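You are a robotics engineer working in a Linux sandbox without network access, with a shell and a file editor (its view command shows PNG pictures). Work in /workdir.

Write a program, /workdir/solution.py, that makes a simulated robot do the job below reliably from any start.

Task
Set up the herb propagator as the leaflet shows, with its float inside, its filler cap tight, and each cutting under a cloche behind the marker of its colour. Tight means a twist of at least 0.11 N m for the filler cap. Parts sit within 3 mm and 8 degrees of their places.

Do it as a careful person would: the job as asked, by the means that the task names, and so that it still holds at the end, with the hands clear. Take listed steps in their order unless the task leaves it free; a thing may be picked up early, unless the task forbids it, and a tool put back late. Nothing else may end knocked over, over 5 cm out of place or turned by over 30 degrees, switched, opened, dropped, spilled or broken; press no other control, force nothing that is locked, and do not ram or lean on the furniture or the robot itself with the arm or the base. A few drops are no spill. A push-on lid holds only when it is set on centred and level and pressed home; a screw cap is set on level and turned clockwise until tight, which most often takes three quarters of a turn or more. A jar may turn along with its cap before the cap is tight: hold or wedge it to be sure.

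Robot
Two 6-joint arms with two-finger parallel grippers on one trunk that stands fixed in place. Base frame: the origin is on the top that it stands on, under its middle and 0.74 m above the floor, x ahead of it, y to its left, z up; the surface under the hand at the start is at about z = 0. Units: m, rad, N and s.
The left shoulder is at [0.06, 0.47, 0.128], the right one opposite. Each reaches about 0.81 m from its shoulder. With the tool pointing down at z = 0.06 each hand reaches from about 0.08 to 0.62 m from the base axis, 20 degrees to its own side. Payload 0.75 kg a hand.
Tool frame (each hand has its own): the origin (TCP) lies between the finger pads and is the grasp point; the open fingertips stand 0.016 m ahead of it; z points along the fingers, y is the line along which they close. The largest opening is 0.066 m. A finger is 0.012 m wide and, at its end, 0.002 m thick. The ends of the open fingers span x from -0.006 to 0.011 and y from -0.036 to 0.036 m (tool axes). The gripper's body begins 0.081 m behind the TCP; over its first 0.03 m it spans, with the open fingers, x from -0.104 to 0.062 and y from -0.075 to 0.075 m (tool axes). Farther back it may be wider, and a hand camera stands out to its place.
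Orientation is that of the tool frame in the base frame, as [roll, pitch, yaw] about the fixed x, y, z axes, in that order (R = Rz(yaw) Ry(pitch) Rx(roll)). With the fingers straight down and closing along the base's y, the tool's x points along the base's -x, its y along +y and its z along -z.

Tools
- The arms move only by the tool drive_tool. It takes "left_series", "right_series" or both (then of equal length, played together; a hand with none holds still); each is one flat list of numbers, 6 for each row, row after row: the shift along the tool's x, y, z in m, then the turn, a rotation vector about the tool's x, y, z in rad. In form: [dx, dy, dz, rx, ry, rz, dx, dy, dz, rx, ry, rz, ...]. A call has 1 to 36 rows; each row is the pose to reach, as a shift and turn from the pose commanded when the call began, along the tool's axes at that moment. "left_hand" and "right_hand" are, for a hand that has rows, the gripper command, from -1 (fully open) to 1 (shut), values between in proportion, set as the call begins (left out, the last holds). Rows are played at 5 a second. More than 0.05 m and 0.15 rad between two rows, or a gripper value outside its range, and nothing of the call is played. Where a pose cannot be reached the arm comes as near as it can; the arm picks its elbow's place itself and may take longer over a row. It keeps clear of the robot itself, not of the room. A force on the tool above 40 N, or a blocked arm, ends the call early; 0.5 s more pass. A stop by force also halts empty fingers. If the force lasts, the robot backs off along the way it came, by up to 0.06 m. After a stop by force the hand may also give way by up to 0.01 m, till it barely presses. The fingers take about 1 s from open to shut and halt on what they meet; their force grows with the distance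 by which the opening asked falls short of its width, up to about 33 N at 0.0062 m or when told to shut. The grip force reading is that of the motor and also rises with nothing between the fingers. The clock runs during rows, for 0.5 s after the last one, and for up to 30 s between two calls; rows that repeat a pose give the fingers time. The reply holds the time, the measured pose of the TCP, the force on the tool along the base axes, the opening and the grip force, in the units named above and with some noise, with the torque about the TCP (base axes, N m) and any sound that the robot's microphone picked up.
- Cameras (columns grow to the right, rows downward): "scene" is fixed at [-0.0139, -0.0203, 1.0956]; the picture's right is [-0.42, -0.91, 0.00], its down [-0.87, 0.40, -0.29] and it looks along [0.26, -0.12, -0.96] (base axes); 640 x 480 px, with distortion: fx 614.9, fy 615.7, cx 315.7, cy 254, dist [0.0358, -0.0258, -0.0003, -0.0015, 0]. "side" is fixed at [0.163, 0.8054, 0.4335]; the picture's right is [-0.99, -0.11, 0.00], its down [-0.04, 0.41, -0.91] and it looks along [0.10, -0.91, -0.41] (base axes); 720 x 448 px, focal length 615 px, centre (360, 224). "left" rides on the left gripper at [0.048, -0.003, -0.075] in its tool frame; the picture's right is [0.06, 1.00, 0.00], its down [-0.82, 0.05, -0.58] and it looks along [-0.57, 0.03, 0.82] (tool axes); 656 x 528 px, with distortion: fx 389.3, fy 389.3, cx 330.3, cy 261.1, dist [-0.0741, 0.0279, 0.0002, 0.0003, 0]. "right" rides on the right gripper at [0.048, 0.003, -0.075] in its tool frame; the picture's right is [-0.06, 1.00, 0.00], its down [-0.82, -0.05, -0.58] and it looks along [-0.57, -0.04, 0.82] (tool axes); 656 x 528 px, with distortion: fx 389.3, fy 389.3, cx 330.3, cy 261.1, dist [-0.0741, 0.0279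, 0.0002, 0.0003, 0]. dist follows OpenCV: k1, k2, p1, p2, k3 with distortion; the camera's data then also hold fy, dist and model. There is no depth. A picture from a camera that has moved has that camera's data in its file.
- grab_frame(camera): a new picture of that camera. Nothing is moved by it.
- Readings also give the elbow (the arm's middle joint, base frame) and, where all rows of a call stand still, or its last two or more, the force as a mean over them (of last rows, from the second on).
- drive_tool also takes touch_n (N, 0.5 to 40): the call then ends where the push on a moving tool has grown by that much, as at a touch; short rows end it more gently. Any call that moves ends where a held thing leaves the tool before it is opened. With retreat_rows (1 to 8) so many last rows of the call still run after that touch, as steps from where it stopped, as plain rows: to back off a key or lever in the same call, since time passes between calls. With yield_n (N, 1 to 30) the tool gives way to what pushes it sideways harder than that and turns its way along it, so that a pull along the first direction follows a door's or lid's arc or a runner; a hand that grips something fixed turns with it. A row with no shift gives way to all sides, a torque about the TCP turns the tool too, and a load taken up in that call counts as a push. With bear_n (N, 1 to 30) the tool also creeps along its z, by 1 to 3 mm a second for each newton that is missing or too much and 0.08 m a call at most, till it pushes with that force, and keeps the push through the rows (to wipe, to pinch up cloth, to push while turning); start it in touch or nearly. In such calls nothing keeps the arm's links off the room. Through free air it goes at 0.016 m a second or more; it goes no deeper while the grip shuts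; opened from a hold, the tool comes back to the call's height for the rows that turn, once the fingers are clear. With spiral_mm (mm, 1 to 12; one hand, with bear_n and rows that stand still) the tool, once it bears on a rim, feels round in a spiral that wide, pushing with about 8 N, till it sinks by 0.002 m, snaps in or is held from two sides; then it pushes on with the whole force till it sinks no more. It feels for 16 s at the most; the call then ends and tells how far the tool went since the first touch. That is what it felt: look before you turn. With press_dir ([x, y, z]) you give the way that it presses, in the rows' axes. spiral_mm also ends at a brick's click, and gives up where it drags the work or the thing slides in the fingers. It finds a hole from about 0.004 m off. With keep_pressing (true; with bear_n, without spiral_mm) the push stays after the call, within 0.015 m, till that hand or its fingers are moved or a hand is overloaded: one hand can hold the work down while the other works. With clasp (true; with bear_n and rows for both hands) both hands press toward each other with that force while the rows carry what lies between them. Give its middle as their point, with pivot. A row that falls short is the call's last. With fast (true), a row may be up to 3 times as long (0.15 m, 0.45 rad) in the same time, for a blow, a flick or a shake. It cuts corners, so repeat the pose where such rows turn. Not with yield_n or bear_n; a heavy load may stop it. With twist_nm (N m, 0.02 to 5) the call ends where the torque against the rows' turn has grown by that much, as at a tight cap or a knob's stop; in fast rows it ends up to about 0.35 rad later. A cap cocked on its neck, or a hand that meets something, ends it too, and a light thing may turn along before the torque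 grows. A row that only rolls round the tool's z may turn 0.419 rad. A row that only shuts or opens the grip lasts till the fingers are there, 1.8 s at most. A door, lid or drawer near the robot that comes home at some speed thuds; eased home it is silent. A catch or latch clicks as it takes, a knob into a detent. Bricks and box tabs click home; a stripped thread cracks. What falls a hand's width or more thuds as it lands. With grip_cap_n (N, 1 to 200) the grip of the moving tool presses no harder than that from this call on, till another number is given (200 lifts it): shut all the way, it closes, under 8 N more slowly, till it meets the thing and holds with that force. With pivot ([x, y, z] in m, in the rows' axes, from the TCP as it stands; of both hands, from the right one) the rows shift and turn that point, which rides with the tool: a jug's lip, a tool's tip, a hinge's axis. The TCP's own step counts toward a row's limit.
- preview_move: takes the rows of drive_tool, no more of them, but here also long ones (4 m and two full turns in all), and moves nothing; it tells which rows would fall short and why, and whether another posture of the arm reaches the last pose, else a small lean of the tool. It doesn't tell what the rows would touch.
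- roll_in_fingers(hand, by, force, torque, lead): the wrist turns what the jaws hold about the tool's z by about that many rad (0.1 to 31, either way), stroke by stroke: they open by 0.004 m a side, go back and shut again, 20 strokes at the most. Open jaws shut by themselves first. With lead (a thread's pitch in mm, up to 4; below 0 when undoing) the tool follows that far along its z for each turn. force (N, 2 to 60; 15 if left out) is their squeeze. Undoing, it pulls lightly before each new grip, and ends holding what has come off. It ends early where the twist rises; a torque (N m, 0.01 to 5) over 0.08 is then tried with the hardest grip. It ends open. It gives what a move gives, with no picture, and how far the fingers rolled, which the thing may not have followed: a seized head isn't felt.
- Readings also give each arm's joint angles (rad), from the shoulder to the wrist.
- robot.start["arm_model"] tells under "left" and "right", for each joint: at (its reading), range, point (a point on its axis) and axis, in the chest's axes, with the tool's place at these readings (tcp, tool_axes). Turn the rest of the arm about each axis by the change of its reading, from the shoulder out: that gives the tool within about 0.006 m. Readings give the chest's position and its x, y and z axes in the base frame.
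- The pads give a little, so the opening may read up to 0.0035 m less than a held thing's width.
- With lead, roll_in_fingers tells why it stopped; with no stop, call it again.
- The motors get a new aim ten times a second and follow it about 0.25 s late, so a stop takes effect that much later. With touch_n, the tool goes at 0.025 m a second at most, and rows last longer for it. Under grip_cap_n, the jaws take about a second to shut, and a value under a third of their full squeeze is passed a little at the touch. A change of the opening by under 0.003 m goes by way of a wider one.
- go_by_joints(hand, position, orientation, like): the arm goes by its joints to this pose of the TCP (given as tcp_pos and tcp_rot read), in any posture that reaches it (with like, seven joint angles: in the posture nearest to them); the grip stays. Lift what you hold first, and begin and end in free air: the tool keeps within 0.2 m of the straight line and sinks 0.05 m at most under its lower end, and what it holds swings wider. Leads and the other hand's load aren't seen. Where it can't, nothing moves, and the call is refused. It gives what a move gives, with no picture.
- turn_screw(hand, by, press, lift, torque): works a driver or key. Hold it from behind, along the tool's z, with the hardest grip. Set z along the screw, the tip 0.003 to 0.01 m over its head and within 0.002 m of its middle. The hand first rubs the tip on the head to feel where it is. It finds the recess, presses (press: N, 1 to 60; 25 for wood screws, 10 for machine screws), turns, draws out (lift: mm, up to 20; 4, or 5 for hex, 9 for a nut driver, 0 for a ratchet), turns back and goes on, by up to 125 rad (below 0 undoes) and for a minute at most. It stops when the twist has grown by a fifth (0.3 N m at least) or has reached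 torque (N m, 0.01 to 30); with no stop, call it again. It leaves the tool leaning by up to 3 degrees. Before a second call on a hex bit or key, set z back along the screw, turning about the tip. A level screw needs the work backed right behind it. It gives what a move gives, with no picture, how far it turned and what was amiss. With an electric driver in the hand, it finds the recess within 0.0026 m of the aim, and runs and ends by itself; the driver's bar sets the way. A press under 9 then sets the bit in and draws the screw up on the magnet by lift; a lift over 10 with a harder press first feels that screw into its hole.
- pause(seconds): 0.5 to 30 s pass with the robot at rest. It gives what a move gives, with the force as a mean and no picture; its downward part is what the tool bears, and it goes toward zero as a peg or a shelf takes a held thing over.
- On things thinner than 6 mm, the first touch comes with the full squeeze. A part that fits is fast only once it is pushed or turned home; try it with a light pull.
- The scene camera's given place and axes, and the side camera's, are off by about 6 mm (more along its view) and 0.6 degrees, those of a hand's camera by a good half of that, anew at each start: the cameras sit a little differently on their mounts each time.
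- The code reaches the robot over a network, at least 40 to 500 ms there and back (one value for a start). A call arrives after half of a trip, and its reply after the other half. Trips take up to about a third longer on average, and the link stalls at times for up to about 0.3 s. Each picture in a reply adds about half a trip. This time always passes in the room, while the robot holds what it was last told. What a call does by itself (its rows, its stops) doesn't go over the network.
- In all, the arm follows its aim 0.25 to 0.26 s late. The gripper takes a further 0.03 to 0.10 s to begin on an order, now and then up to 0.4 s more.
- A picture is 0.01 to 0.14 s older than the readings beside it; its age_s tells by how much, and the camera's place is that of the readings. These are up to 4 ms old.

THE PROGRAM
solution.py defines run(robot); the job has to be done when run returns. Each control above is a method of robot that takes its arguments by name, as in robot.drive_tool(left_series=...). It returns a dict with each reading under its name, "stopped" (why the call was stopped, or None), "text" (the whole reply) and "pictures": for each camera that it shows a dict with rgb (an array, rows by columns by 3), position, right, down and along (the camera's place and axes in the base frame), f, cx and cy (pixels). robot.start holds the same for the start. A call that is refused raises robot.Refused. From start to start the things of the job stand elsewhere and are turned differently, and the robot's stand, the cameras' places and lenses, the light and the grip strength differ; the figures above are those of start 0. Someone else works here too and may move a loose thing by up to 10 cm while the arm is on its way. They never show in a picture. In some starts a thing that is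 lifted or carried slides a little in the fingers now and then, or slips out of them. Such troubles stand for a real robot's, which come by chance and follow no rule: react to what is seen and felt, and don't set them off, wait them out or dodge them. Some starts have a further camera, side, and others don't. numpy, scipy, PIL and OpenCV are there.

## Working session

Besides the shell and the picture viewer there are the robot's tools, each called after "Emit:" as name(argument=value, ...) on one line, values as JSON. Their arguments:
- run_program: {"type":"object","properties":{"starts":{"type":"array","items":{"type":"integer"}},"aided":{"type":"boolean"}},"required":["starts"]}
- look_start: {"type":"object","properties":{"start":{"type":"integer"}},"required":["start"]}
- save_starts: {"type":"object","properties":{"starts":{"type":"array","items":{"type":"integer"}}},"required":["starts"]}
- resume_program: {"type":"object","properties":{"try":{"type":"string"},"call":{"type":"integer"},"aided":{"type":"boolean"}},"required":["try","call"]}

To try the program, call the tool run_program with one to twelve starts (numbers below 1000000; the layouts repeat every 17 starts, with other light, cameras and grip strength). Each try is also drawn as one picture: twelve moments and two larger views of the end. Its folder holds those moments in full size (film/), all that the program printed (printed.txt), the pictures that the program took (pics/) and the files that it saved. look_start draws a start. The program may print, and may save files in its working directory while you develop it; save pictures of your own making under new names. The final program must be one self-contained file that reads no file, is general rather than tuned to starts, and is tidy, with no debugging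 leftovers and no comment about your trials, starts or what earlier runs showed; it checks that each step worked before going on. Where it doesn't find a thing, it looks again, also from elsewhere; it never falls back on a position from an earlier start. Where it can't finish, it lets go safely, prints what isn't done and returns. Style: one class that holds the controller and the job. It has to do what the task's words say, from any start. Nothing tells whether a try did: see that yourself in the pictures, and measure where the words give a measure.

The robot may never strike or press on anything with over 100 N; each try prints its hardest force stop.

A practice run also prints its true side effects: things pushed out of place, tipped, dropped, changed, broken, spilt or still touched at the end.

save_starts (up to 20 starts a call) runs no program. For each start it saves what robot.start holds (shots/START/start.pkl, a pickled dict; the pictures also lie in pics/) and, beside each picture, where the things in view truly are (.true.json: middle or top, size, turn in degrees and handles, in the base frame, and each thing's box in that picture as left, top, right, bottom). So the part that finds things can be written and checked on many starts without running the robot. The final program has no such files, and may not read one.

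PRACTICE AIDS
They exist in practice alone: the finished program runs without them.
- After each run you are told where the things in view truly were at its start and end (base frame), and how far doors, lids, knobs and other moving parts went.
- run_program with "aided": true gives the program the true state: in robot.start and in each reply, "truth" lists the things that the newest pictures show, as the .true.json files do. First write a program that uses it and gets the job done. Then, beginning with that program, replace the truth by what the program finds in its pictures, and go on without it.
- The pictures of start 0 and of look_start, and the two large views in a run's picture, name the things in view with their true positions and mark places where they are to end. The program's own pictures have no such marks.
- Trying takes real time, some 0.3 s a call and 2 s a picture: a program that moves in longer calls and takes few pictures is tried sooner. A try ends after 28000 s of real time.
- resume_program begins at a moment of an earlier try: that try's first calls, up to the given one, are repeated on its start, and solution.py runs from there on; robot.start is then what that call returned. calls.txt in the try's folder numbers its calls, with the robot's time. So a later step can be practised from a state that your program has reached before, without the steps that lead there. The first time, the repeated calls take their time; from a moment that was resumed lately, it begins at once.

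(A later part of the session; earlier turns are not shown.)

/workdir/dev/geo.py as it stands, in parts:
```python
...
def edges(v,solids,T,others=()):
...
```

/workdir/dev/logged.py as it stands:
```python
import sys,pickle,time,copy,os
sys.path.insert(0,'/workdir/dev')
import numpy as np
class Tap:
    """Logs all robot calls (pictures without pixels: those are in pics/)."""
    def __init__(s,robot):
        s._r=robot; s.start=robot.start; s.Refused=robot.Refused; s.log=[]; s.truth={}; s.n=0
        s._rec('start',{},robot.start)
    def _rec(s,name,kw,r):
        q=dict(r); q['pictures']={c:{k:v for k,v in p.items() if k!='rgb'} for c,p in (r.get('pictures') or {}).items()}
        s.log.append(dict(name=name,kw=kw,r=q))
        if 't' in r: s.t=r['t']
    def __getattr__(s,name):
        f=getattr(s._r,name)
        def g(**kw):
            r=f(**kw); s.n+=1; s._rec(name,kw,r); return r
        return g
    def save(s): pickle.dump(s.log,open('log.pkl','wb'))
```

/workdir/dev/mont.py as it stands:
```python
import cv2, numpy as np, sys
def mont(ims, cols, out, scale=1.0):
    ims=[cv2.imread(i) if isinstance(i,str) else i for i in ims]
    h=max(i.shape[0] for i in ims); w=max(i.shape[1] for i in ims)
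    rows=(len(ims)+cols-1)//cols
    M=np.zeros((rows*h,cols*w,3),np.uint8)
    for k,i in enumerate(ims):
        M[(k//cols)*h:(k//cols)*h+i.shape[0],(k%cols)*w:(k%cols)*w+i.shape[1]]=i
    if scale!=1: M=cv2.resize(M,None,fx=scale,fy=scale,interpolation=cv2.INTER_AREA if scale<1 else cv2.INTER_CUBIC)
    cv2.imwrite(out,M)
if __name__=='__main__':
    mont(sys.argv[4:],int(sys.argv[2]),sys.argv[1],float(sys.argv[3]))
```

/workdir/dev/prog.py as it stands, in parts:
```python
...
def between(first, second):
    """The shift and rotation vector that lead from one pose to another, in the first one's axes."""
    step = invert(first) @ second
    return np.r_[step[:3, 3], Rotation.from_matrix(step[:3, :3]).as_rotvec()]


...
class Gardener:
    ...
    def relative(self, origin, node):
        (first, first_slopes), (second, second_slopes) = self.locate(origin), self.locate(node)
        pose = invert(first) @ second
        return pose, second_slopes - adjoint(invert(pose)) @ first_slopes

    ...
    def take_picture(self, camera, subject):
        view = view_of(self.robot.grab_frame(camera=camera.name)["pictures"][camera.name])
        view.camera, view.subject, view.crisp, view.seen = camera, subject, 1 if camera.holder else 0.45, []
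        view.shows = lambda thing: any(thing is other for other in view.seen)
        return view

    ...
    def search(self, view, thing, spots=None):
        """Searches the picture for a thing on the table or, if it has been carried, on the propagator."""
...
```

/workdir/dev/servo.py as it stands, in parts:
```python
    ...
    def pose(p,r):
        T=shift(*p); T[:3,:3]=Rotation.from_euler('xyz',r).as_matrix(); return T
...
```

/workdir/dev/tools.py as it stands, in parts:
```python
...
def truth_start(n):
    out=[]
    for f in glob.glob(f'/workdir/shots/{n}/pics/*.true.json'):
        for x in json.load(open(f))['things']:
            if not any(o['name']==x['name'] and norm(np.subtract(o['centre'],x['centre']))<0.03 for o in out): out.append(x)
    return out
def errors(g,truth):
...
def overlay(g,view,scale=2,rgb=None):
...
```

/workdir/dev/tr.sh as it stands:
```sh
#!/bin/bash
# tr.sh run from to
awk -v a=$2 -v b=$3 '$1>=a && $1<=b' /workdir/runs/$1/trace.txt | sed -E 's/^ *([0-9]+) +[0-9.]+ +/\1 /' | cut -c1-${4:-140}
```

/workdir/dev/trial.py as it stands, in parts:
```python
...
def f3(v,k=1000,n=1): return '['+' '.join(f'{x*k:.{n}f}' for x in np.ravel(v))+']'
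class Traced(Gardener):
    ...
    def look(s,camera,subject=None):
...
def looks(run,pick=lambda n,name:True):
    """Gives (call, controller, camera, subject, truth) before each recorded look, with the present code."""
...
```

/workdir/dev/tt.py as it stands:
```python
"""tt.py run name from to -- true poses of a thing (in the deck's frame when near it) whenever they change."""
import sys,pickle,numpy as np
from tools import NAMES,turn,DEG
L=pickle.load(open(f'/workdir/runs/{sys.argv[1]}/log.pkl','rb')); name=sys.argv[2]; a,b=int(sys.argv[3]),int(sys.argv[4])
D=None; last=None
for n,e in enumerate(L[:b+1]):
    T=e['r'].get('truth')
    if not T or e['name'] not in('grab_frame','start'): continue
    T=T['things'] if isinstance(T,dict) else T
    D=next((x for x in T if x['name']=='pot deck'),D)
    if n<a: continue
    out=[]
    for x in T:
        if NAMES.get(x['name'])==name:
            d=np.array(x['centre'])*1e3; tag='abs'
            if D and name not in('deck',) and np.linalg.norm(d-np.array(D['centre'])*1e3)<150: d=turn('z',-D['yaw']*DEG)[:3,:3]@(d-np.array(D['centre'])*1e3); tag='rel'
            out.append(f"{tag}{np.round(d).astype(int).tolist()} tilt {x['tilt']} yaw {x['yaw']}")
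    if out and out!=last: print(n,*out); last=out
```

View /workdir/tmp/m.png

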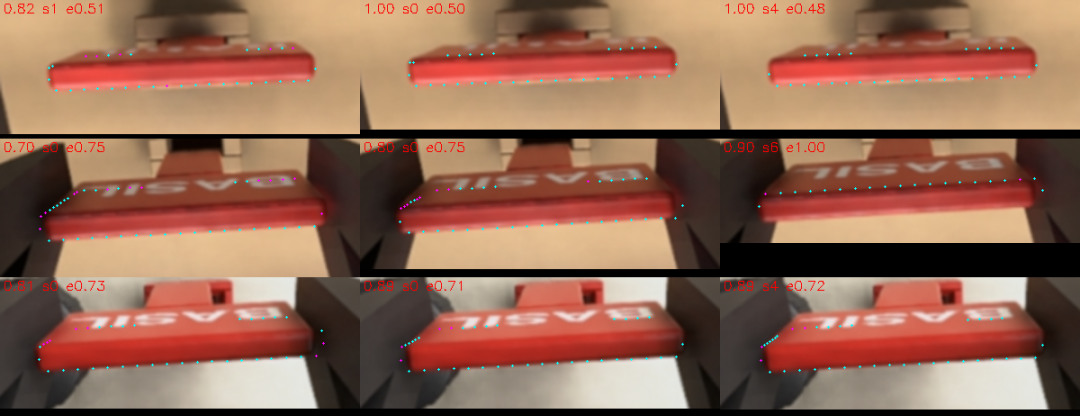

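```bash
cd /workdir/dev && cat > t_holds.py <<'EOF'
"""t_holds.py kind runs-glob... -- outcome per hold."""
import sys,glob,re,collections
kind=sys.argv[1]; S=collections.defaultdict(list)
for g in sys.argv[2:]:
  for d in sorted(glob.glob(f'/workdir/runs/{g}_*')):
    cur=None
    try: lines=open(d+'/trace.txt').read().split('\n')
    except: continue
    for l in lines:
        m=re.search(r'PLAN (?:\w+ )?(\w+) (left|right) (\(.*?\)|HELD) ([\d.]+) (\w+)',l)
        if m:
            if m[3]!='HELD':
                cur=[0] if m[1]==kind and m[5]=='seat' else None
                if cur is not None: S[eval(m[3])[:2]].append(cur)
        elif 'TROUBLE Setback' in l and cur is not None and 'left the tool' not in l: cur[0]+=1
for k in sorted(S): print(kind,k,[c[0] for c in S[k]])
EOF
for k in marker pot cutting cloche float deck cap; do python t_holds.py $k 018 019 020 021 025; done
```

```text
marker (0, -20) [0]
marker (0, -10) [1, 1, 1, 1, 1, 1, 1, 1, 0]
marker (1, -30) [0, 0]
marker (1, -20) [0, 0, 1, 0, 5, 0, 0, 0, 0]
marker (1, -10) [0, 1, 0, 0, 0, 0, 0, 0, 0, 0, 0, 0, 0, 0, 0, 0, 0, 0, 0, 0, 0, 0]
marker (1, 0) [0, 0, 0, 0, 1, 0, 0, 0]
marker (1, 10) [0, 0, 0, 0, 0, 0]
marker (1, 20) [0, 0, 4, 0]
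marker (1, 30) [0, 0, 1, 0, 0]
marker (1, 40) [0, 1]
marker (1, 50) [0]
marker (2, -50) [0]
pot (0, -50) [1, 1]
pot (0, -40) [0, 1, 1, 1, 1, 1, 1, 0, 0, 0, 0, 0, 0, 0, 0, 0, 0, 0, 0, 1, 0, 0, 0, 0, 0]
pot (0, -20) [1, 1, 0, 0, 0]
pot (0, -10) [0, 0, 1, 0, 0, 0, 0, 0, 0, 0]
pot (0, 0) [0, 0, 0, 0, 0, 0, 0, 0, 0, 0, 0, 0, 0, 0, 1, 0, 0, 0, 0, 1, 0, 0, 0]
pot (0, 10) [0, 0]
pot (0, 20) [0, 0]
pot (0, 30) [0, 0, 0, 0, 0, 0, 0, 0, 7]
pot (0, 40) [0]
pot (0, 60) [0, 0, 0, 1]
cutting (0, -60) [8, 1, 0, 1, 0, 0]
cutting (0, -50) [1]
cutting (0, -40) [1]
cutting (0, -30) [0, 0]
cutting (0, -20) [0]
cutting (0, -10) [0, 0, 0, 0, 0, 0, 0, 0, 0, 0, 0, 0]
cutting (0, 0) [0, 0, 1, 0, 0, 0, 0, 6, 0, 0, 0, 0, 0, 0, 0, 1, 0, 0, 0, 0, 0, 0, 0, 0, 0, 0, 0, 0, 0, 0, 0]
cutting (0, 10) [2, 0, 0, 1, 10, 0, 0]
cutting (0, 20) [0, 0, 1]
cutting (0, 30) [0]
cutting (0, 40) [1, 2, 1, 0]
cutting (0, 50) [0]
cutting (0, 60) [0, 0]
cloche (0, -40) [0]
cloche (0, -30) [1, 1, 0, 0, 0, 0]
cloche (0, -20) [0, 0, 0, 0, 0]
cloche (0, -10) [0, 0, 0, 0, 0, 0, 0, 0, 0, 0, 0, 0, 0, 0, 0, 0, 0, 0, 0, 0, 0]
cloche (0, 0) [0, 0, 0, 0, 0, 0, 0, 0, 0, 0, 0, 1, 0, 0, 0, 0, 0, 0, 1, 0, 0, 0, 0, 0, 0, 0, 0]
float (0, -20) [0, 0]
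float (0, -10) [0, 0]
float (0, 0) [0, 0, 0, 0, 0, 0, 0, 0, 0, 0, 0, 0, 0, 0, 0, 0, 0, 0, 0, 0]
float (0, 20) [1, 1, 1, 1, 1, 1, 1, 1, 1, 1, 1]
float (0, 30) [1, 1, 1]
float (0, 40) [0]
float (1, -60) [0]
deck (0, -10) [1]
deck (0, 0) [0, 0, 1, 1, 1, 1, 1, 0, 0, 0, 0, 0, 0, 0, 0, 0, 0, 0, 0, 0]
deck (0, 10) [1, 0, 0, 0, 0, 0, 0, 0, 0, 0]
deck (1, -10) [0, 0]
cap (0, -10) [0, 0, 1, 4, 0, 1, 0, 0, 0, 0, 0, 0, 0, 0, 0, 0, 0, 0]
cap (0, 0) [0, 1, 2, 0, 0, 0, 0]
cap (0, 10) [0, 0, 0]
```

```bash
cd /workdir/dev && ./tr.sh 025_start56 255 345 2000 | grep -E "look|PLAN|TROUBLE|VERIFY" | cut -c1-230; python tt.py 025_start56 deck 1 345 | tail -5;  python tt.py 025_start56 pot 280 345 | cut -c1-120
```

```text
257 look#64 left  deck:0.91/s1/e0.54 cap:0.92/s0/e1.00 chg[0.3 1.0 0.1] tilt2.1 ERR[-0.6 -3.9 -0.1]2
259 look#65 left  deck:0.92/s1/e0.54 cap:0.97/s0/e1.00 chg[0.0 0.1 -0.1] tilt2.2 ERR[-0.5 -3.8 -0.2]2
261 PLAN pot right (0, 0, 0) 0.0 seat [115 -192 24]
264 look#66 right  deck:0.15/s11/e0.75X deck:0.15/s4/e0.66X deck:0.36/s6/e0.66X deck:0.50/s3/e0.50X deck:0.31/s7/e0.63X deck:0.16/s8/e0.59X pot:0.32/s0/e0.61X chg[-0.1 0.5 0.0] tilt0.4 ERR[-0.1 -2.7 0.1]0
266 look#67 right  deck:0.10/s9/e0.78X deck:0.08/s4/e0.77X deck:0.21/s6/e0.75X deck:0.26/s2/e0.75X deck:0.20/s5/e0.71X deck:0.10/s4/e0.78X cloche:0.25/s3/e0.61X deck:0.73/s3/e0.75 chg[2.0 8.7 7.6] tilt0.8 ERR[1.8 6.2 7.6]1
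268 look#68 right  deck:0.90/s4/e0.78 chg[-1.5 0.7 0.2] tilt0.8 ERR[0.3 6.9 7.8]1
270 look#69 right  deck:0.96/s7/e0.58 chg[-0.5 0.1 -0.4] tilt0.8 ERR[-0.2 7.0 7.4]1
273 look#70 right  deck:0.70/s9/e0.33X deck:0.76/s3/e0.31 pot:1.00/s6/e1.00 chg[1.9 3.9 6.0] tilt0.2 ERR[-2.1 8.7 5.7]0
277 look#71 right  deck:0.70/s0/e0.13X pot:0.98/s0/e1.00 chg[-0.1 -0.0 -0.1] tilt0.2 ERR[-2.2 8.7 5.7]0
285 look#72 right  deck:0.69/s1/e0.14X pot:1.00/s0/e0.76 chg[-0.1 0.3 0.0] tilt0.4 ERR[-2.4 8.4 6.1]0
288 look#73 right  deck:0.78/s3/e0.19 pot:0.78/s2/e0.78 chg[0.1 -0.1 -0.3] tilt0.6 ERR[-1.2 6.6 8.7]-3
290 look#74 right  deck:1.00/s0/e0.14 pot:0.71/s1/e0.78 chg[0.1 -0.1 -0.2] tilt0.2 ERR[-1.4 7.3 8.0]-3
292 look#75 right  deck:0.88/s0/e0.14 pot:0.98/s1/e0.78 chg[-0.2 -0.1 0.1] tilt1.2 ERR[-0.6 6.5 7.3]-1
292 TROUBLE Setback: the pot doesn't go into its place.
295 PLAN pot right HELD 0.3 seat [135 -5 151]
298 look#76 right  deck:0.88/s0/e0.46 pot:0.91/s1/e0.67 chg[-0.5 -0.3 -0.7] tilt2.1 ERR[-0.7 6.3 7.5]0
304 look#77 right  deck:0.94/s1/e0.43 pot:0.91/s0/e0.69 chg[0.0 0.1 -0.1] tilt0.5 ERR[-0.6 6.7 7.6]-1
315 look#78 right  deck:0.91/s3/e0.33 pot:0.83/s0/e0.62 chg[-0.0 -0.2 -0.1] tilt0.8 ERR[-0.9 6.6 7.4]-0
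318 look#79 right  deck:0.86/s5/e0.52 pot:1.00/s1/e0.93 chg[-0.5 0.6 -0.9] tilt0.5 ERR[-0.4 7.2 7.5]1
320 look#80 right  deck:0.83/s1/e0.38 pot:1.00/s0/e1.00 chg[0.0 -0.2 -0.2] tilt0.5 ERR[-0.4 7.0 7.3]0
320 VERIFY pot True [-74.4 18.0 -36.3] rot [-0.1 -0.1 -118.5]
322 PLAN pot right (0, -90, 0) 3.4 TABLE [527 -280 23]
325 look#81 right  pot:0.93/s2/e1.00 chg[-1.1 0.8 1.5] tilt77.2 ERR[-1.5 2.8 3.8]0
327 look#82 right  pot:0.88/s1/e1.00 chg[-0.0 0.1 0.3] tilt77.1 ERR[-1.6 2.9 4.2]0
335 look#83 right  pot:0.81/s0/e0.81 chg[-0.1 -0.3 0.0] tilt77.4 ERR[-0.5 2.7 4.2]-1
338 look#84 right  pot:0.75/s0/e0.81 chg[0.0 0.1 0.0] tilt77.0 ERR[-3.4 3.3 4.0]0
342 TROUBLE Setback: the right arm's move was cut short (stopped in row 1 (right hand): the held thing left the tool).
216 abs[199, 42, 72] tilt 0 yaw 47.0
225 abs[200, 41, 72] tilt 0 yaw 47.0
235 abs[199, 40, 72] tilt 0 yaw 47.0
257 abs[199, 41, 72] tilt 0 yaw 47.0
315 abs[199, 42, 72] tilt 0 yaw 47.0
285 abs[534, -386, 21] tilt 78 yaw -135.0 abs[114, -189, 52] tilt 0 yaw 42.0 abs[527, -282, 21] tilt 77 yaw 50.0
288 abs[534, -386, 21] tilt 78 yaw -135.0 rel[-82, 11, 31] tilt 4 yaw 96.0 abs[527, -282, 21] tilt 77 yaw 50.0
290 abs[534, -386, 21] tilt 78 yaw -135.0 rel[-83, 10, 20] tilt 3 yaw 95.0 abs[527, -282, 21] tilt 77 yaw 50.0
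292 abs[534, -386, 21] tilt 78 yaw -135.0 rel[-82, 11, 20] tilt 2 yaw 96.0 abs[527, -282, 21] tilt 77 yaw 50.0
298 abs[534, -386, 21] tilt 78 yaw -135.0 rel[-74, 18, 38] tilt 2 yaw -33.0 abs[527, -282, 21] tilt 77 yaw 50.0
304 abs[534, -386, 21] tilt 78 yaw -135.0 rel[-76, 18, 24] tilt 1 yaw -32.0 abs[527, -282, 21] tilt 77 yaw 50.0
315 abs[534, -386, 21] tilt 78 yaw -135.0 rel[-74, 17, -15] tilt 1 yaw -33.0 abs[527, -282, 21] tilt 77 yaw 50.0
318 abs[534, -386, 21] tilt 78 yaw -135.0 rel[-74, 18, -16] tilt 0 yaw -33.0 abs[527, -282, 21] tilt 77 yaw 50.0
335 abs[534, -386, 21] tilt 78 yaw -135.0 rel[-74, 18, -16] tilt 0 yaw -33.0 abs[525, -284, 49] tilt 78 yaw 51.0
338 abs[534, -386, 21] tilt 78 yaw -135.0 rel[-74, 18, -16] tilt 0 yaw -33.0 abs[403, -484, 71] tilt 77 yaw -65.0
```

```bash
cd /workdir/dev && cat tools.py | head -80; cat t_ov.py; python - <<'EOF'
from trial import *
ims=[]
for n,g,cam,sub,T in looks('025_start56',lambda n,_:n in (264,266,268,288)):
    exp=g.relative(cam,g.deck)[0]
    v=g.take_picture(cam,sub)
    ims.append(overlay(g,v,1))
    v=g.look(cam,sub)
    print(n,[(t.name,round(f.share,2)) for t,f in v.fits if t is g.deck], np.round(g.arms[1].offsets*1e3))
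    ims.append(overlay(g,v,1))
mont(ims,4,'/workdir/tmp/m.png',.7)
EOF
```

```text
import sys,pickle,json,glob,time,cv2,numpy as np
sys.path.insert(0,'/workdir/dev')
import os,importlib.util
if os.environ.get('PROG'):
    _s=importlib.util.spec_from_file_location('prog',f"/workdir/runs/{os.environ['PROG']}/prog_used.py"); sys.modules['prog']=importlib.util.module_from_spec(_s); _s.loader.exec_module(sys.modules['prog'])
import prog
from prog import *
from mont import mont
np.set_printoptions(precision=3,suppress=True,linewidth=170)
NAMES={'stoneware trough':'trough','level float':'float','pot deck':'deck','net pot':'pot','basil cutting':'red cutting','sage cutting':'blue cutting','oregano cutting':'yellow cutting',
 'basil marker':'red marker','sage marker':'blue marker','oregano marker':'yellow marker','cloche':'cloche','filler cap':'cap'}
def truth_of(layout):
    out=[]
    for n in (layout%17,layout%17+17):
        for f in glob.glob(f'/workdir/shots/{n}/pics/*.true.json'):
            for x in json.load(open(f))['things']:
                if not any(o['name']==x['name'] and norm(np.subtract(o['centre'],x['centre']))<0.03 for o in out): out.append(x)
    return out
def truth_start(n):
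    out=[]
    for f in glob.glob(f'/workdir/shots/{n}/pics/*.true.json'):
        for x in json.load(open(f))['things']:
            if not any(o['name']==x['name'] and norm(np.subtract(o['centre'],x['centre']))<0.03 for o in out): out.append(x)
    return out
def errors(g,truth):
    res={}
    for i,t in enumerate(g.things):
        if not t.found: continue
        c=[x for x in truth if NAMES.get(x['name'])==t.name]
        if c:
            x=min(c,key=lambda x:norm(g.middle(t)-x['centre'])); P=g.where(t)
            res[i]=(g.middle(t)-x['centre']-(P[:3,2]*.0065 if t.kind=='deck' else 0), np.degrees(angle_between(P[:3,2],Z))-x['tilt'], (np.degrees(np.arctan2(P[1,0],P[0,0]))-x['yaw']+180)%360-180)
    return res
def overlay(g,view,scale=2,rgb=None):
    im=np.ascontiguousarray((view.rgb if rgb is None else rgb)[:,:,::-1].astype(np.uint8)); im=cv2.resize(im,None,fx=scale,fy=scale,interpolation=cv2.INTER_CUBIC)
    for t in g.things:
        if not t.found: continue
        pose=g.relative(view.camera,t)[0]
        if carry(pose,t.shape.middle)[2]<0.02: continue
        e=visible_edges(view,t.shape,pose,g.bodies(view.camera,[t]))
        col=(0,255,0) if any(t is s for s in getattr(view,'seen',[])) else (255,0,255)
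        for p in pixels(view,e.spots): cv2.circle(im,tuple(int(round(v)) for v in (p+.5)*scale-.5),1,col,-1)
    return im
def load_log(run):
    run=run if run.startswith('/') else f'/workdir/runs/{run}'
    L=pickle.load(open(run+'/log.pkl','rb'))
    files=[f for f in sorted(glob.glob(run+'/pics/*.png'),key=lambda f:int(f.split('/')[-1].split('_')[0])) if not f.split('/')[-1].startswith('000_')]
    k=0
    for e in L:
        for c,p in e['r']['pictures'].items():
            if e['name']=='start': p['file']=f'{run}/pics/000_{c}.png'
            else: p['file']=files[k] if k<len(files) else None; k+=1
    return L
def with_rgb(r):
    return {**r,'pictures':{c:{**p,'rgb':cv2.imread(p['file'])[:,:,::-1]} for c,p in r['pictures'].items()}}
class Replay:
    def __init__(s,run): s.L=load_log(run); s.start=with_rgb(s.L[0]['r'])
    def grab_frame(s,camera): return with_rgb(s.cur['r'])
    def frames(s,g):
        for e in s.L[1:]:
            if e['name']=='grab_frame':
                s.cur=e; c=e['kw']['camera']
                yield g.scene if c=='scene' else g.arms[c=='right'].camera
            elif 'left_tcp_pos' in e['r']:
                for a in g.arms: g.read_arm(a,e['r'])
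SURVEYS=['009_start0']+[f'010_start{n}' for n in (1,2,3,5,7,8,10,11,12,13,15,16)]
def fit_picture(view,fit,size=500,pad=15):
    seen=carry(fit.pose,fit.edges.points); P=pixels(view,spots_of(seen))
    lo=np.maximum(P.min(0)-pad,0).astype(int); hi=np.minimum(P.max(0)+pad,view.size).astype(int); k=size/(hi-lo).max()
    im=cv2.resize(np.ascontiguousarray(view.rgb[lo[1]:hi[1],lo[0]:hi[0],::-1]).astype(np.uint8),None,fx=k,fy=k,interpolation=cv2.INTER_CUBIC)
    for p,m in zip(P,fit.matched): cv2.circle(im,tuple(int(round(v)) for v in (p-lo+.5)*k-.5),1,(255,255,0) if m else (255,0,255),-1)
    cv2.putText(im,f'{fit.share:.2f} s{fit.surprise:.0f} e{fit.edges.exposed:.2f}',(3,14),0,0.5,(0,0,255),1)
    return im
class Spy(Gardener):
    def measure(s,view,thing,*a,**k):
        f=super().measure(view,thing,*a,**k)
        if not hasattr(s,'fits'): s.fits=[]
        if f: s.fits.append((view,thing,f))
        return f
"""t_ov.py run:until[:thing] ...  -- replays and overlays the last view."""
from trial import *
ims=[]
for a in sys.argv[1:]:
    run,until,*name=a.split(':'); g=rerun(run,None,int(until)); v=Traced.fits[-1][1]
    ims+=[v.picture]+[fit_picture(v,f,520,25) for t,f in getattr(v,'fits',[]) if t.name in name][-1:]
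mont(ims,2,'/workdir/tmp/m.png',.8)
264 [('deck', np.float64(0.15)), ('deck', np.float64(0.15)), ('deck', np.float64(0.36)), ('deck', np.float64(0.5)), ('deck', np.float64(0.31)), ('deck', np.float64(0.16))] [ -4.  -4.  -9. -24.  32.  -5.]
266 [('deck', np.float64(0.1)), ('deck', np.float64(0.08)), ('deck', np.float64(0.21)), ('deck', np.float64(0.26)), ('deck', np.float64(0.2)), ('deck', np.float64(0.1)), ('deck', np.float64(0.73))] [ -3.  -1. -11. -24.  32.  -4.]
268 [('deck', np.float64(0.9))] [ -1.  -1. -10. -25.  32.  -0.]
288 [('deck', np.float64(0.78))] [ -1.  -5.  -4. -27.  32.  -1.]
```

View /workdir/tmp/m.png

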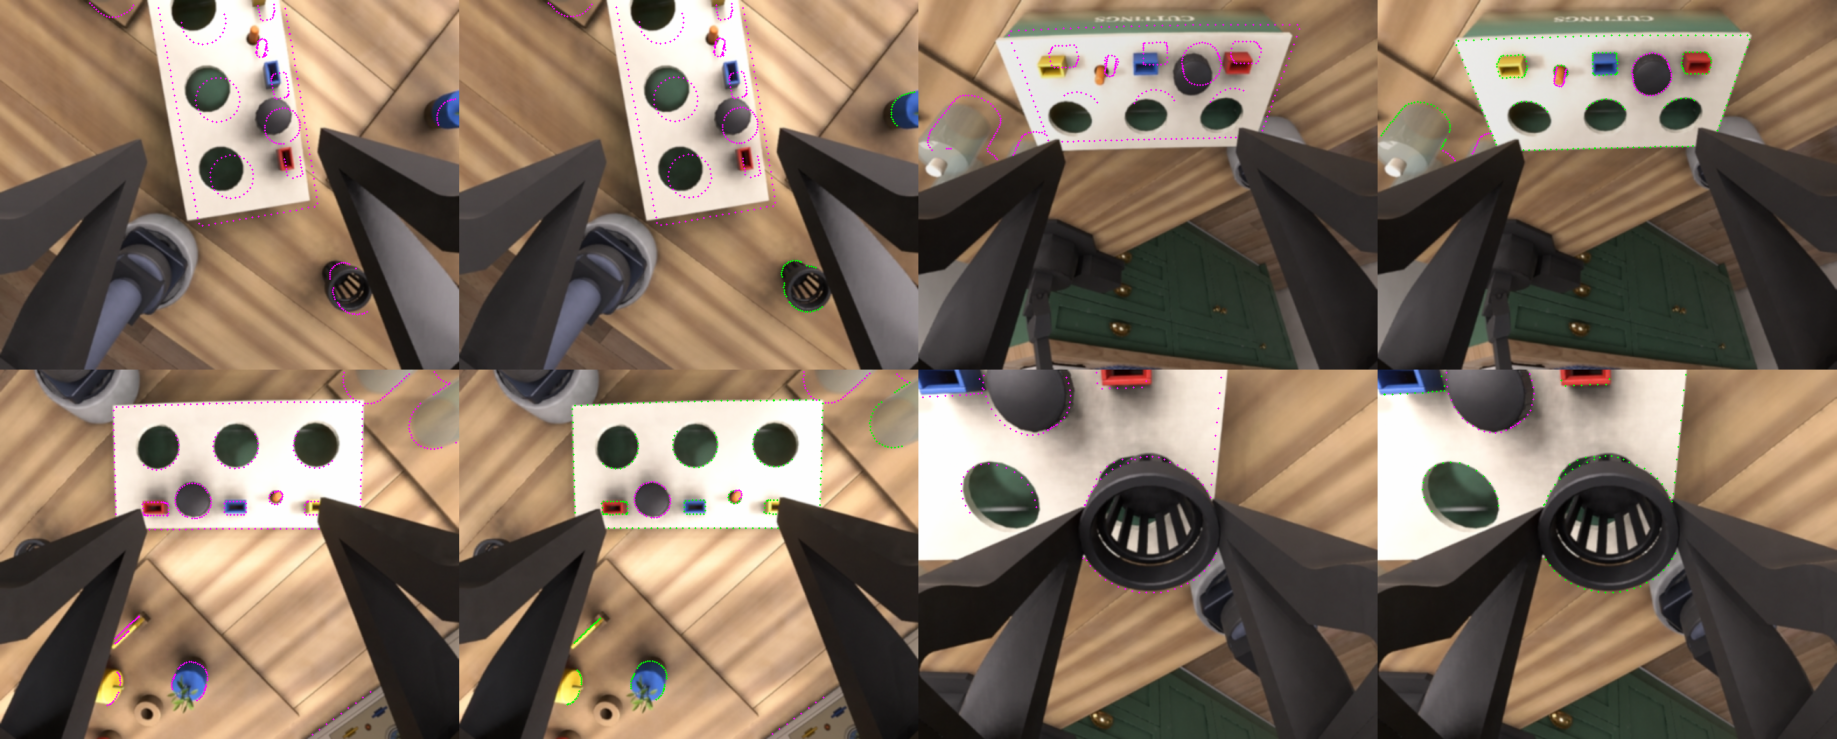

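```bash
cd /workdir/dev && cat > t_arm.py <<'EOF'
"""t_arm.py run -- the arms' calibration over time."""
from trial import *
run=sys.argv[1]; side=int(sys.argv[2]); k=0
for n,g,cam,sub,T in looks(run):
    a=g.arms[side]
    if cam is not a.camera: continue
    k+=1
    if k>int(sys.argv[3]) and k%15: continue
    sd=lambda x:np.sqrt(np.diag(g.covariance)[x.slot])
    print(n,(sub.name if sub else '-').ljust(14),f3(a.offsets,1e3,0),f3(sd(a),1e3,0),'base',f3(between(np.eye(4),a.holder.pose),1e3,0),f3(sd(a.holder),1e3,0),'cam',f3(a.camera.pose[:3,3]))
EOF
python t_arm.py 025_start56 1 22;  python t_arm.py 025_start56 0 14
```

```text
18 pot            [0 0 0 0 0 0] [8 8 8 35 35 35] base [0 0 0 0 0 0] [2 2 2 4 4 4] cam [48.8 2.0 -74.7]
20 pot            [1 -1 -4 5 -48 3] [8 7 7 17 15 24] base [-0 1 0 -1 -0 0] [2 2 2 4 4 4] cam [50.0 3.1 -75.6]
28 pot            [1 -2 -6 -6 -42 -6] [7 7 7 12 14 20] base [-0 1 1 -1 -0 0] [2 2 2 4 4 4] cam [50.0 3.1 -75.4]
30 pot            [1 -3 -8 -2 -34 0] [7 7 7 11 12 19] base [0 1 1 -1 -0 1] [2 2 2 4 4 4] cam [50.0 3.2 -75.4]
32 red marker     [2 -2 -8 -3 -33 -0] [7 7 7 11 12 19] base [0 1 1 -2 -0 1] [2 2 2 4 4 4] cam [50.0 3.2 -75.4]
38 yellow marker  [2 -2 -8 -4 -32 -1] [7 7 7 10 11 18] base [-0 2 1 -2 -0 1] [2 2 2 4 4 4] cam [50.0 3.1 -75.5]
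40 blue cutting   [2 0 -8 -4 -30 -4] [7 7 7 9 11 18] base [0 2 1 -2 0 1] [2 2 2 4 4 4] cam [49.9 3.2 -75.5]
42 yellow cutting [6 -2 -7 -8 -28 10] [7 6 6 8 9 10] base [-0 2 1 -3 -1 2] [2 2 2 4 4 4] cam [50.0 3.1 -75.6]
44 pot            [8 -2 -7 -18 -23 5] [6 6 6 7 9 10] base [-0 3 1 -2 -0 2] [2 2 2 4 4 4] cam [50.0 3.1 -75.6]
46 yellow cutting [9 -3 -7 -21 -14 5] [6 6 6 6 9 9] base [-0 4 1 -2 0 2] [2 2 2 4 4 4] cam [50.0 3.2 -75.7]
48 pot            [8 -6 -5 -20 -2 -4] [6 6 6 3 8 9] base [0 6 2 -2 -0 3] [2 2 2 4 4 4] cam [50.0 3.2 -75.8]
50 red cutting    [10 -5 -6 -22 1 1] [6 6 6 3 7 8] base [0 6 2 -1 -1 4] [2 2 2 4 4 4] cam [50.2 3.0 -75.8]
52 -              [11 -6 -5 -23 9 -5] [6 6 6 3 7 7] base [0 7 2 -1 0 5] [2 2 2 3 4 4] cam [50.0 3.0 -75.9]
54 -              [11 -10 -7 -24 20 -2] [5 6 6 2 5 6] base [1 8 1 0 1 6] [2 2 2 3 4 4] cam [49.9 2.8 -75.8]
62 blue cutting   [4 -4 -8 -23 26 -4] [5 5 5 2 4 6] base [1 7 1 -2 -0 4] [2 2 2 3 3 4] cam [49.6 3.1 -75.8]
64 blue cutting   [5 -4 -8 -24 27 -1] [5 5 5 2 4 5] base [1 8 1 -1 -0 5] [2 2 2 3 3 4] cam [49.8 3.2 -75.9]
264 deck           [-4 -4 -9 -24 31 -4] [4 5 5 2 4 5] base [1 6 2 0 1 2] [2 2 2 3 3 3] cam [49.7 3.1 -76.0]
266 deck           [-4 -4 -9 -24 32 -5] [4 5 5 2 4 5] base [1 6 2 0 1 2] [2 1 2 3 3 3] cam [49.8 3.1 -76.1]
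268 deck           [-3 -1 -11 -24 32 -4] [4 5 5 2 4 5] base [1 5 2 -0 0 2] [2 1 2 3 3 3] cam [49.9 3.0 -76.1]
270 deck           [-1 -1 -10 -25 32 -0] [4 5 4 2 4 5] base [1 6 2 -1 0 2] [2 1 2 3 3 3] cam [50.1 3.0 -76.0]
273 pot            [-1 -3 -8 -27 33 -1] [4 4 4 2 3 5] base [1 6 2 -0 1 3] [2 1 1 3 3 3] cam [50.0 3.0 -75.6]
277 pot            [-1 -4 -6 -27 33 -1] [4 4 4 2 3 5] base [1 6 2 -0 0 3] [2 1 1 3 3 3] cam [50.0 3.0 -75.6]
318 pot            [-1 -5 -4 -27 32 -1] [4 4 3 2 3 5] base [1 7 2 -0 0 3] [2 1 1 3 3 3] cam [50.1 2.9 -75.7]
388 pot            [-1 2 -3 -28 31 -2] [4 3 3 2 2 5] base [1 7 4 0 -1 3] [2 1 1 3 3 3] cam [50.4 3.1 -75.7]
463 pot            [-1 1 -1 -27 31 -1] [4 3 3 2 2 5] base [1 7 4 0 -1 3] [2 1 1 3 3 3] cam [50.3 3.1 -75.6]
555 pot            [-2 0 -0 -26 32 -2] [4 3 2 2 2 5] base [1 7 4 -0 -1 3] [2 1 1 3 3 3] cam [50.3 3.1 -75.6]
720 red cutting    [0 5 -1 -25 32 -2] [4 3 2 2 2 5] base [2 4 3 -2 -5 4] [2 1 1 2 3 3] cam [50.3 3.0 -75.5]
799 yellow cutting [1 5 1 -26 31 -3] [4 2 2 2 2 5] base [2 4 3 -1 -6 5] [2 1 1 2 2 3] cam [50.4 3.1 -75.4]
1086 red marker     [2 5 0 -27 30 -2] [4 2 2 2 3 5] base [2 3 2 -2 -7 5] [2 1 1 2 2 3] cam [50.4 3.0 -75.4]
1151 yellow marker  [2 5 0 -26 31 -5] [4 2 2 2 2 5] base [2 3 2 -1 -7 5] [2 1 1 2 2 3] cam [50.4 3.0 -75.4]
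7 trough         [0 0 0 0 0 0] [8 8 8 35 35 35] base [0 0 0 0 0 0] [2 2 2 4 4 4] cam [47.1 -3.0 -73.7]
9 cap            [-5 -10 -6 18 27 59] [7 6 7 11 12 17] base [0 0 2 0 -0 1] [2 2 2 4 4 4] cam [47.9 -3.0 -78.6]
11 deck           [-3 -12 -6 34 30 79] [7 6 7 6 9 13] base [1 0 1 -2 -1 -0] [2 2 2 4 4 4] cam [49.0 -3.0 -77.0]
13 cloche         [-10 -10 -5 44 29 68] [6 6 7 5 8 9] base [1 -0 1 -3 -2 1] [2 2 2 3 3 4] cam [50.9 -5.0 -77.5]
15 cloche         [-11 -8 2 50 18 67] [6 5 5 3 5 7] base [1 0 2 -2 -2 1] [2 2 2 3 3 4] cam [52.0 -5.1 -78.7]
23 trough         [-12 -8 1 51 18 65] [6 5 5 2 4 7] base [1 -1 1 -1 -2 1] [2 2 2 3 3 4] cam [52.3 -5.3 -78.6]
25 cloche         [-12 -9 1 51 18 65] [5 5 5 2 4 7] base [1 -1 2 -2 -2 1] [2 2 2 3 3 4] cam [52.3 -5.3 -79.0]
35 trough         [-11 -9 1 51 18 65] [5 5 5 2 4 7] base [1 -1 2 -1 -2 1] [2 2 2 3 3 4] cam [52.3 -5.3 -79.0]
57 cloche         [-13 -8 1 51 15 65] [5 4 4 2 4 7] base [1 -6 2 -0 -1 -0] [2 2 2 3 3 4] cam [52.3 -5.0 -79.4]
59 trough         [-11 -9 2 51 16 64] [5 4 4 2 4 7] base [1 -5 2 -0 -1 -0] [2 2 2 3 3 4] cam [52.3 -4.9 -79.2]
67 deck           [-12 -8 2 50 16 64] [4 4 4 2 4 7] base [1 -5 2 -0 -1 -0] [2 2 2 3 3 4] cam [52.3 -4.9 -79.3]
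69 deck           [-12 -8 3 51 15 65] [4 4 4 2 4 7] base [1 -5 2 -0 -1 -0] [2 2 2 3 3 4] cam [52.3 -5.0 -79.4]
71 deck           [-11 -7 1 50 16 66] [4 3 3 1 3 6] base [1 -5 1 -1 -1 -0] [2 2 1 3 3 4] cam [52.3 -5.1 -80.1]
73 trough         [-13 -7 1 50 17 66] [4 3 3 1 3 6] base [1 -5 1 -0 -1 0] [2 2 1 3 3 4] cam [52.4 -5.1 -80.2]
75 trough         [-13 -7 2 50 18 65] [4 3 3 1 3 6] base [1 -6 1 -1 -2 0] [2 2 1 3 3 4] cam [52.6 -5.2 -80.6]
152 deck           [-17 -6 2 51 18 63] [4 3 2 2 3 6] base [1 -4 1 -2 -2 1] [2 2 1 3 3 4] cam [52.9 -5.3 -80.7]
235 cap            [-21 -7 3 51 18 63] [3 2 2 2 2 6] base [2 -3 1 -2 -2 1] [2 1 1 2 3 4] cam [53.1 -5.1 -80.9]
706 pot            [-19 -7 4 51 17 61] [3 2 2 2 2 6] base [2 -0 2 -3 -2 2] [2 1 1 2 2 4] cam [53.1 -5.2 -81.0]
891 cloche         [-19 -8 3 49 19 60] [3 2 1 1 1 6] base [2 2 3 -4 0 2] [2 1 1 2 2 3] cam [53.1 -5.2 -81.1]
983 cloche         [-18 -8 2 51 19 61] [3 2 1 2 2 6] base [2 3 3 -4 0 2] [2 1 1 2 2 3] cam [53.1 -5.2 -81.1]
1173 cloche         [-18 -7 3 51 17 61] [3 2 1 1 2 6] base [2 3 3 -4 0 1] [2 1 1 2 2 3] cam [53.2 -5.2 -81.0]
```

```bash
cd /workdir/dev && python - <<'EOF'
from trial import *
ims=[]
for n,g,cam,sub,T in looks('025_start56',lambda n,_:n in (18,20)):
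    v=g.take_picture(cam,sub)
    ims.append(overlay(g,v,1))
    E=errors(g,truth_start(56)); print({g.things[i].name+str(i):f3(e[0],1e3,0) for i,e in E.items()})
    real=g.learn
    def learn(*a):
        real(*a); print('  learn',np.round(g.arms[1].offsets*1e3))
    g.learn=learn
    tr=g.track
    def track(view,thing,*a):
        print(' track',thing.name); tr(view,thing,*a)
    g.track=track
    v=g.look(cam,sub); del g.learn,g.track
    print(n,[(t.name,round(float(f.share),2),round(float(f.surprise)),round(f.edges.exposed,2)) for t,f in v.fits])
    ims.append(overlay(g,v,1))
mont(ims,4,'/workdir/tmp/m.png',.7)
EOF
```

```text
{'trough1': '[-4 -3 0]', 'deck2': '[-4 -4 0]', 'float3': '[-3 -2 -1]', 'red cutting4': '[-8 -3 0]', 'blue cutting5': '[-5 -4 -2]', 'yellow cutting6': '[-4 -5 -5]', 'red marker7': '[-5 -3 -0]', 'blue marker8': '[-5 -4 -0]', 'yellow marker9': '[-4 -3 2]', 'pot10': '[-7 -2 3]', 'pot11': '[-7 -4 4]', 'pot12': '[-7 -3 4]', 'cloche13': '[-4 -2 -2]', 'cloche14': '[-3 -2 -0]', 'cloche15': '[-4 -3 -1]', 'cap16': '[-3 -2 -1]'}
  learn [ 0.  0.  0. -0.  0. -0.]
 track leaflet
 track trough
  learn [ -0.  -2.  -4.   8. -49.   6.]
 track deck
 track float
 track blue cutting
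 track yellow marker
 track cloche
 track cloche
 track cloche
 track cap
 track pot
  learn [  1.  -1.  -4.   5. -48.   3.]
18 [('trough', 0.65, 3, np.float64(0.16)), ('pot', 0.95, 1, np.float64(1.0))]
{'trough1': '[-4 -4 0]', 'deck2': '[-4 -4 0]', 'float3': '[-3 -3 -1]', 'red cutting4': '[-8 -4 0]', 'blue cutting5': '[-5 -5 -2]', 'yellow cutting6': '[-4 -6 -5]', 'red marker7': '[-5 -4 -0]', 'blue marker8': '[-5 -4 -0]', 'yellow marker9': '[-4 -4 2]', 'pot10': '[-9 31 5]', 'pot11': '[-7 -4 4]', 'pot12': '[-7 -4 4]', 'cloche13': '[-4 -2 -2]', 'cloche14': '[-3 -3 -0]', 'cloche15': '[-4 -4 -1]', 'cap16': '[-3 -3 -1]'}
 track leaflet
 track trough
 track deck
 track float
 track blue cutting
 track yellow marker
 track cloche
 track cloche
 track cloche
 track cap
 track pot
  learn [  1.  -3.  -5.  -5. -43.  -5.]
 track red marker
  learn [  1.  -2.  -6.  -7. -42.  -6.]
20 [('trough', 0.16, 2, np.float64(0.99)), ('trough', 0.29, 9, np.float64(0.95)), ('deck', 0.33, 2, np.float64(0.19)), ('float', 0.04, 0, np.float64(0.55)), ('float', 0.05, 0, np.float64(0.54)), ('cloche', 0.12, 0, np.float64(0.62)), ('cloche', 0.12, 0, np.float64(0.61)), ('cloche', 0.03, 0, np.float64(0.27)), ('pot', 0.98, 2, np.float64(1.0)), ('red marker', 0.46, 1, np.float64(1.0))]
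```

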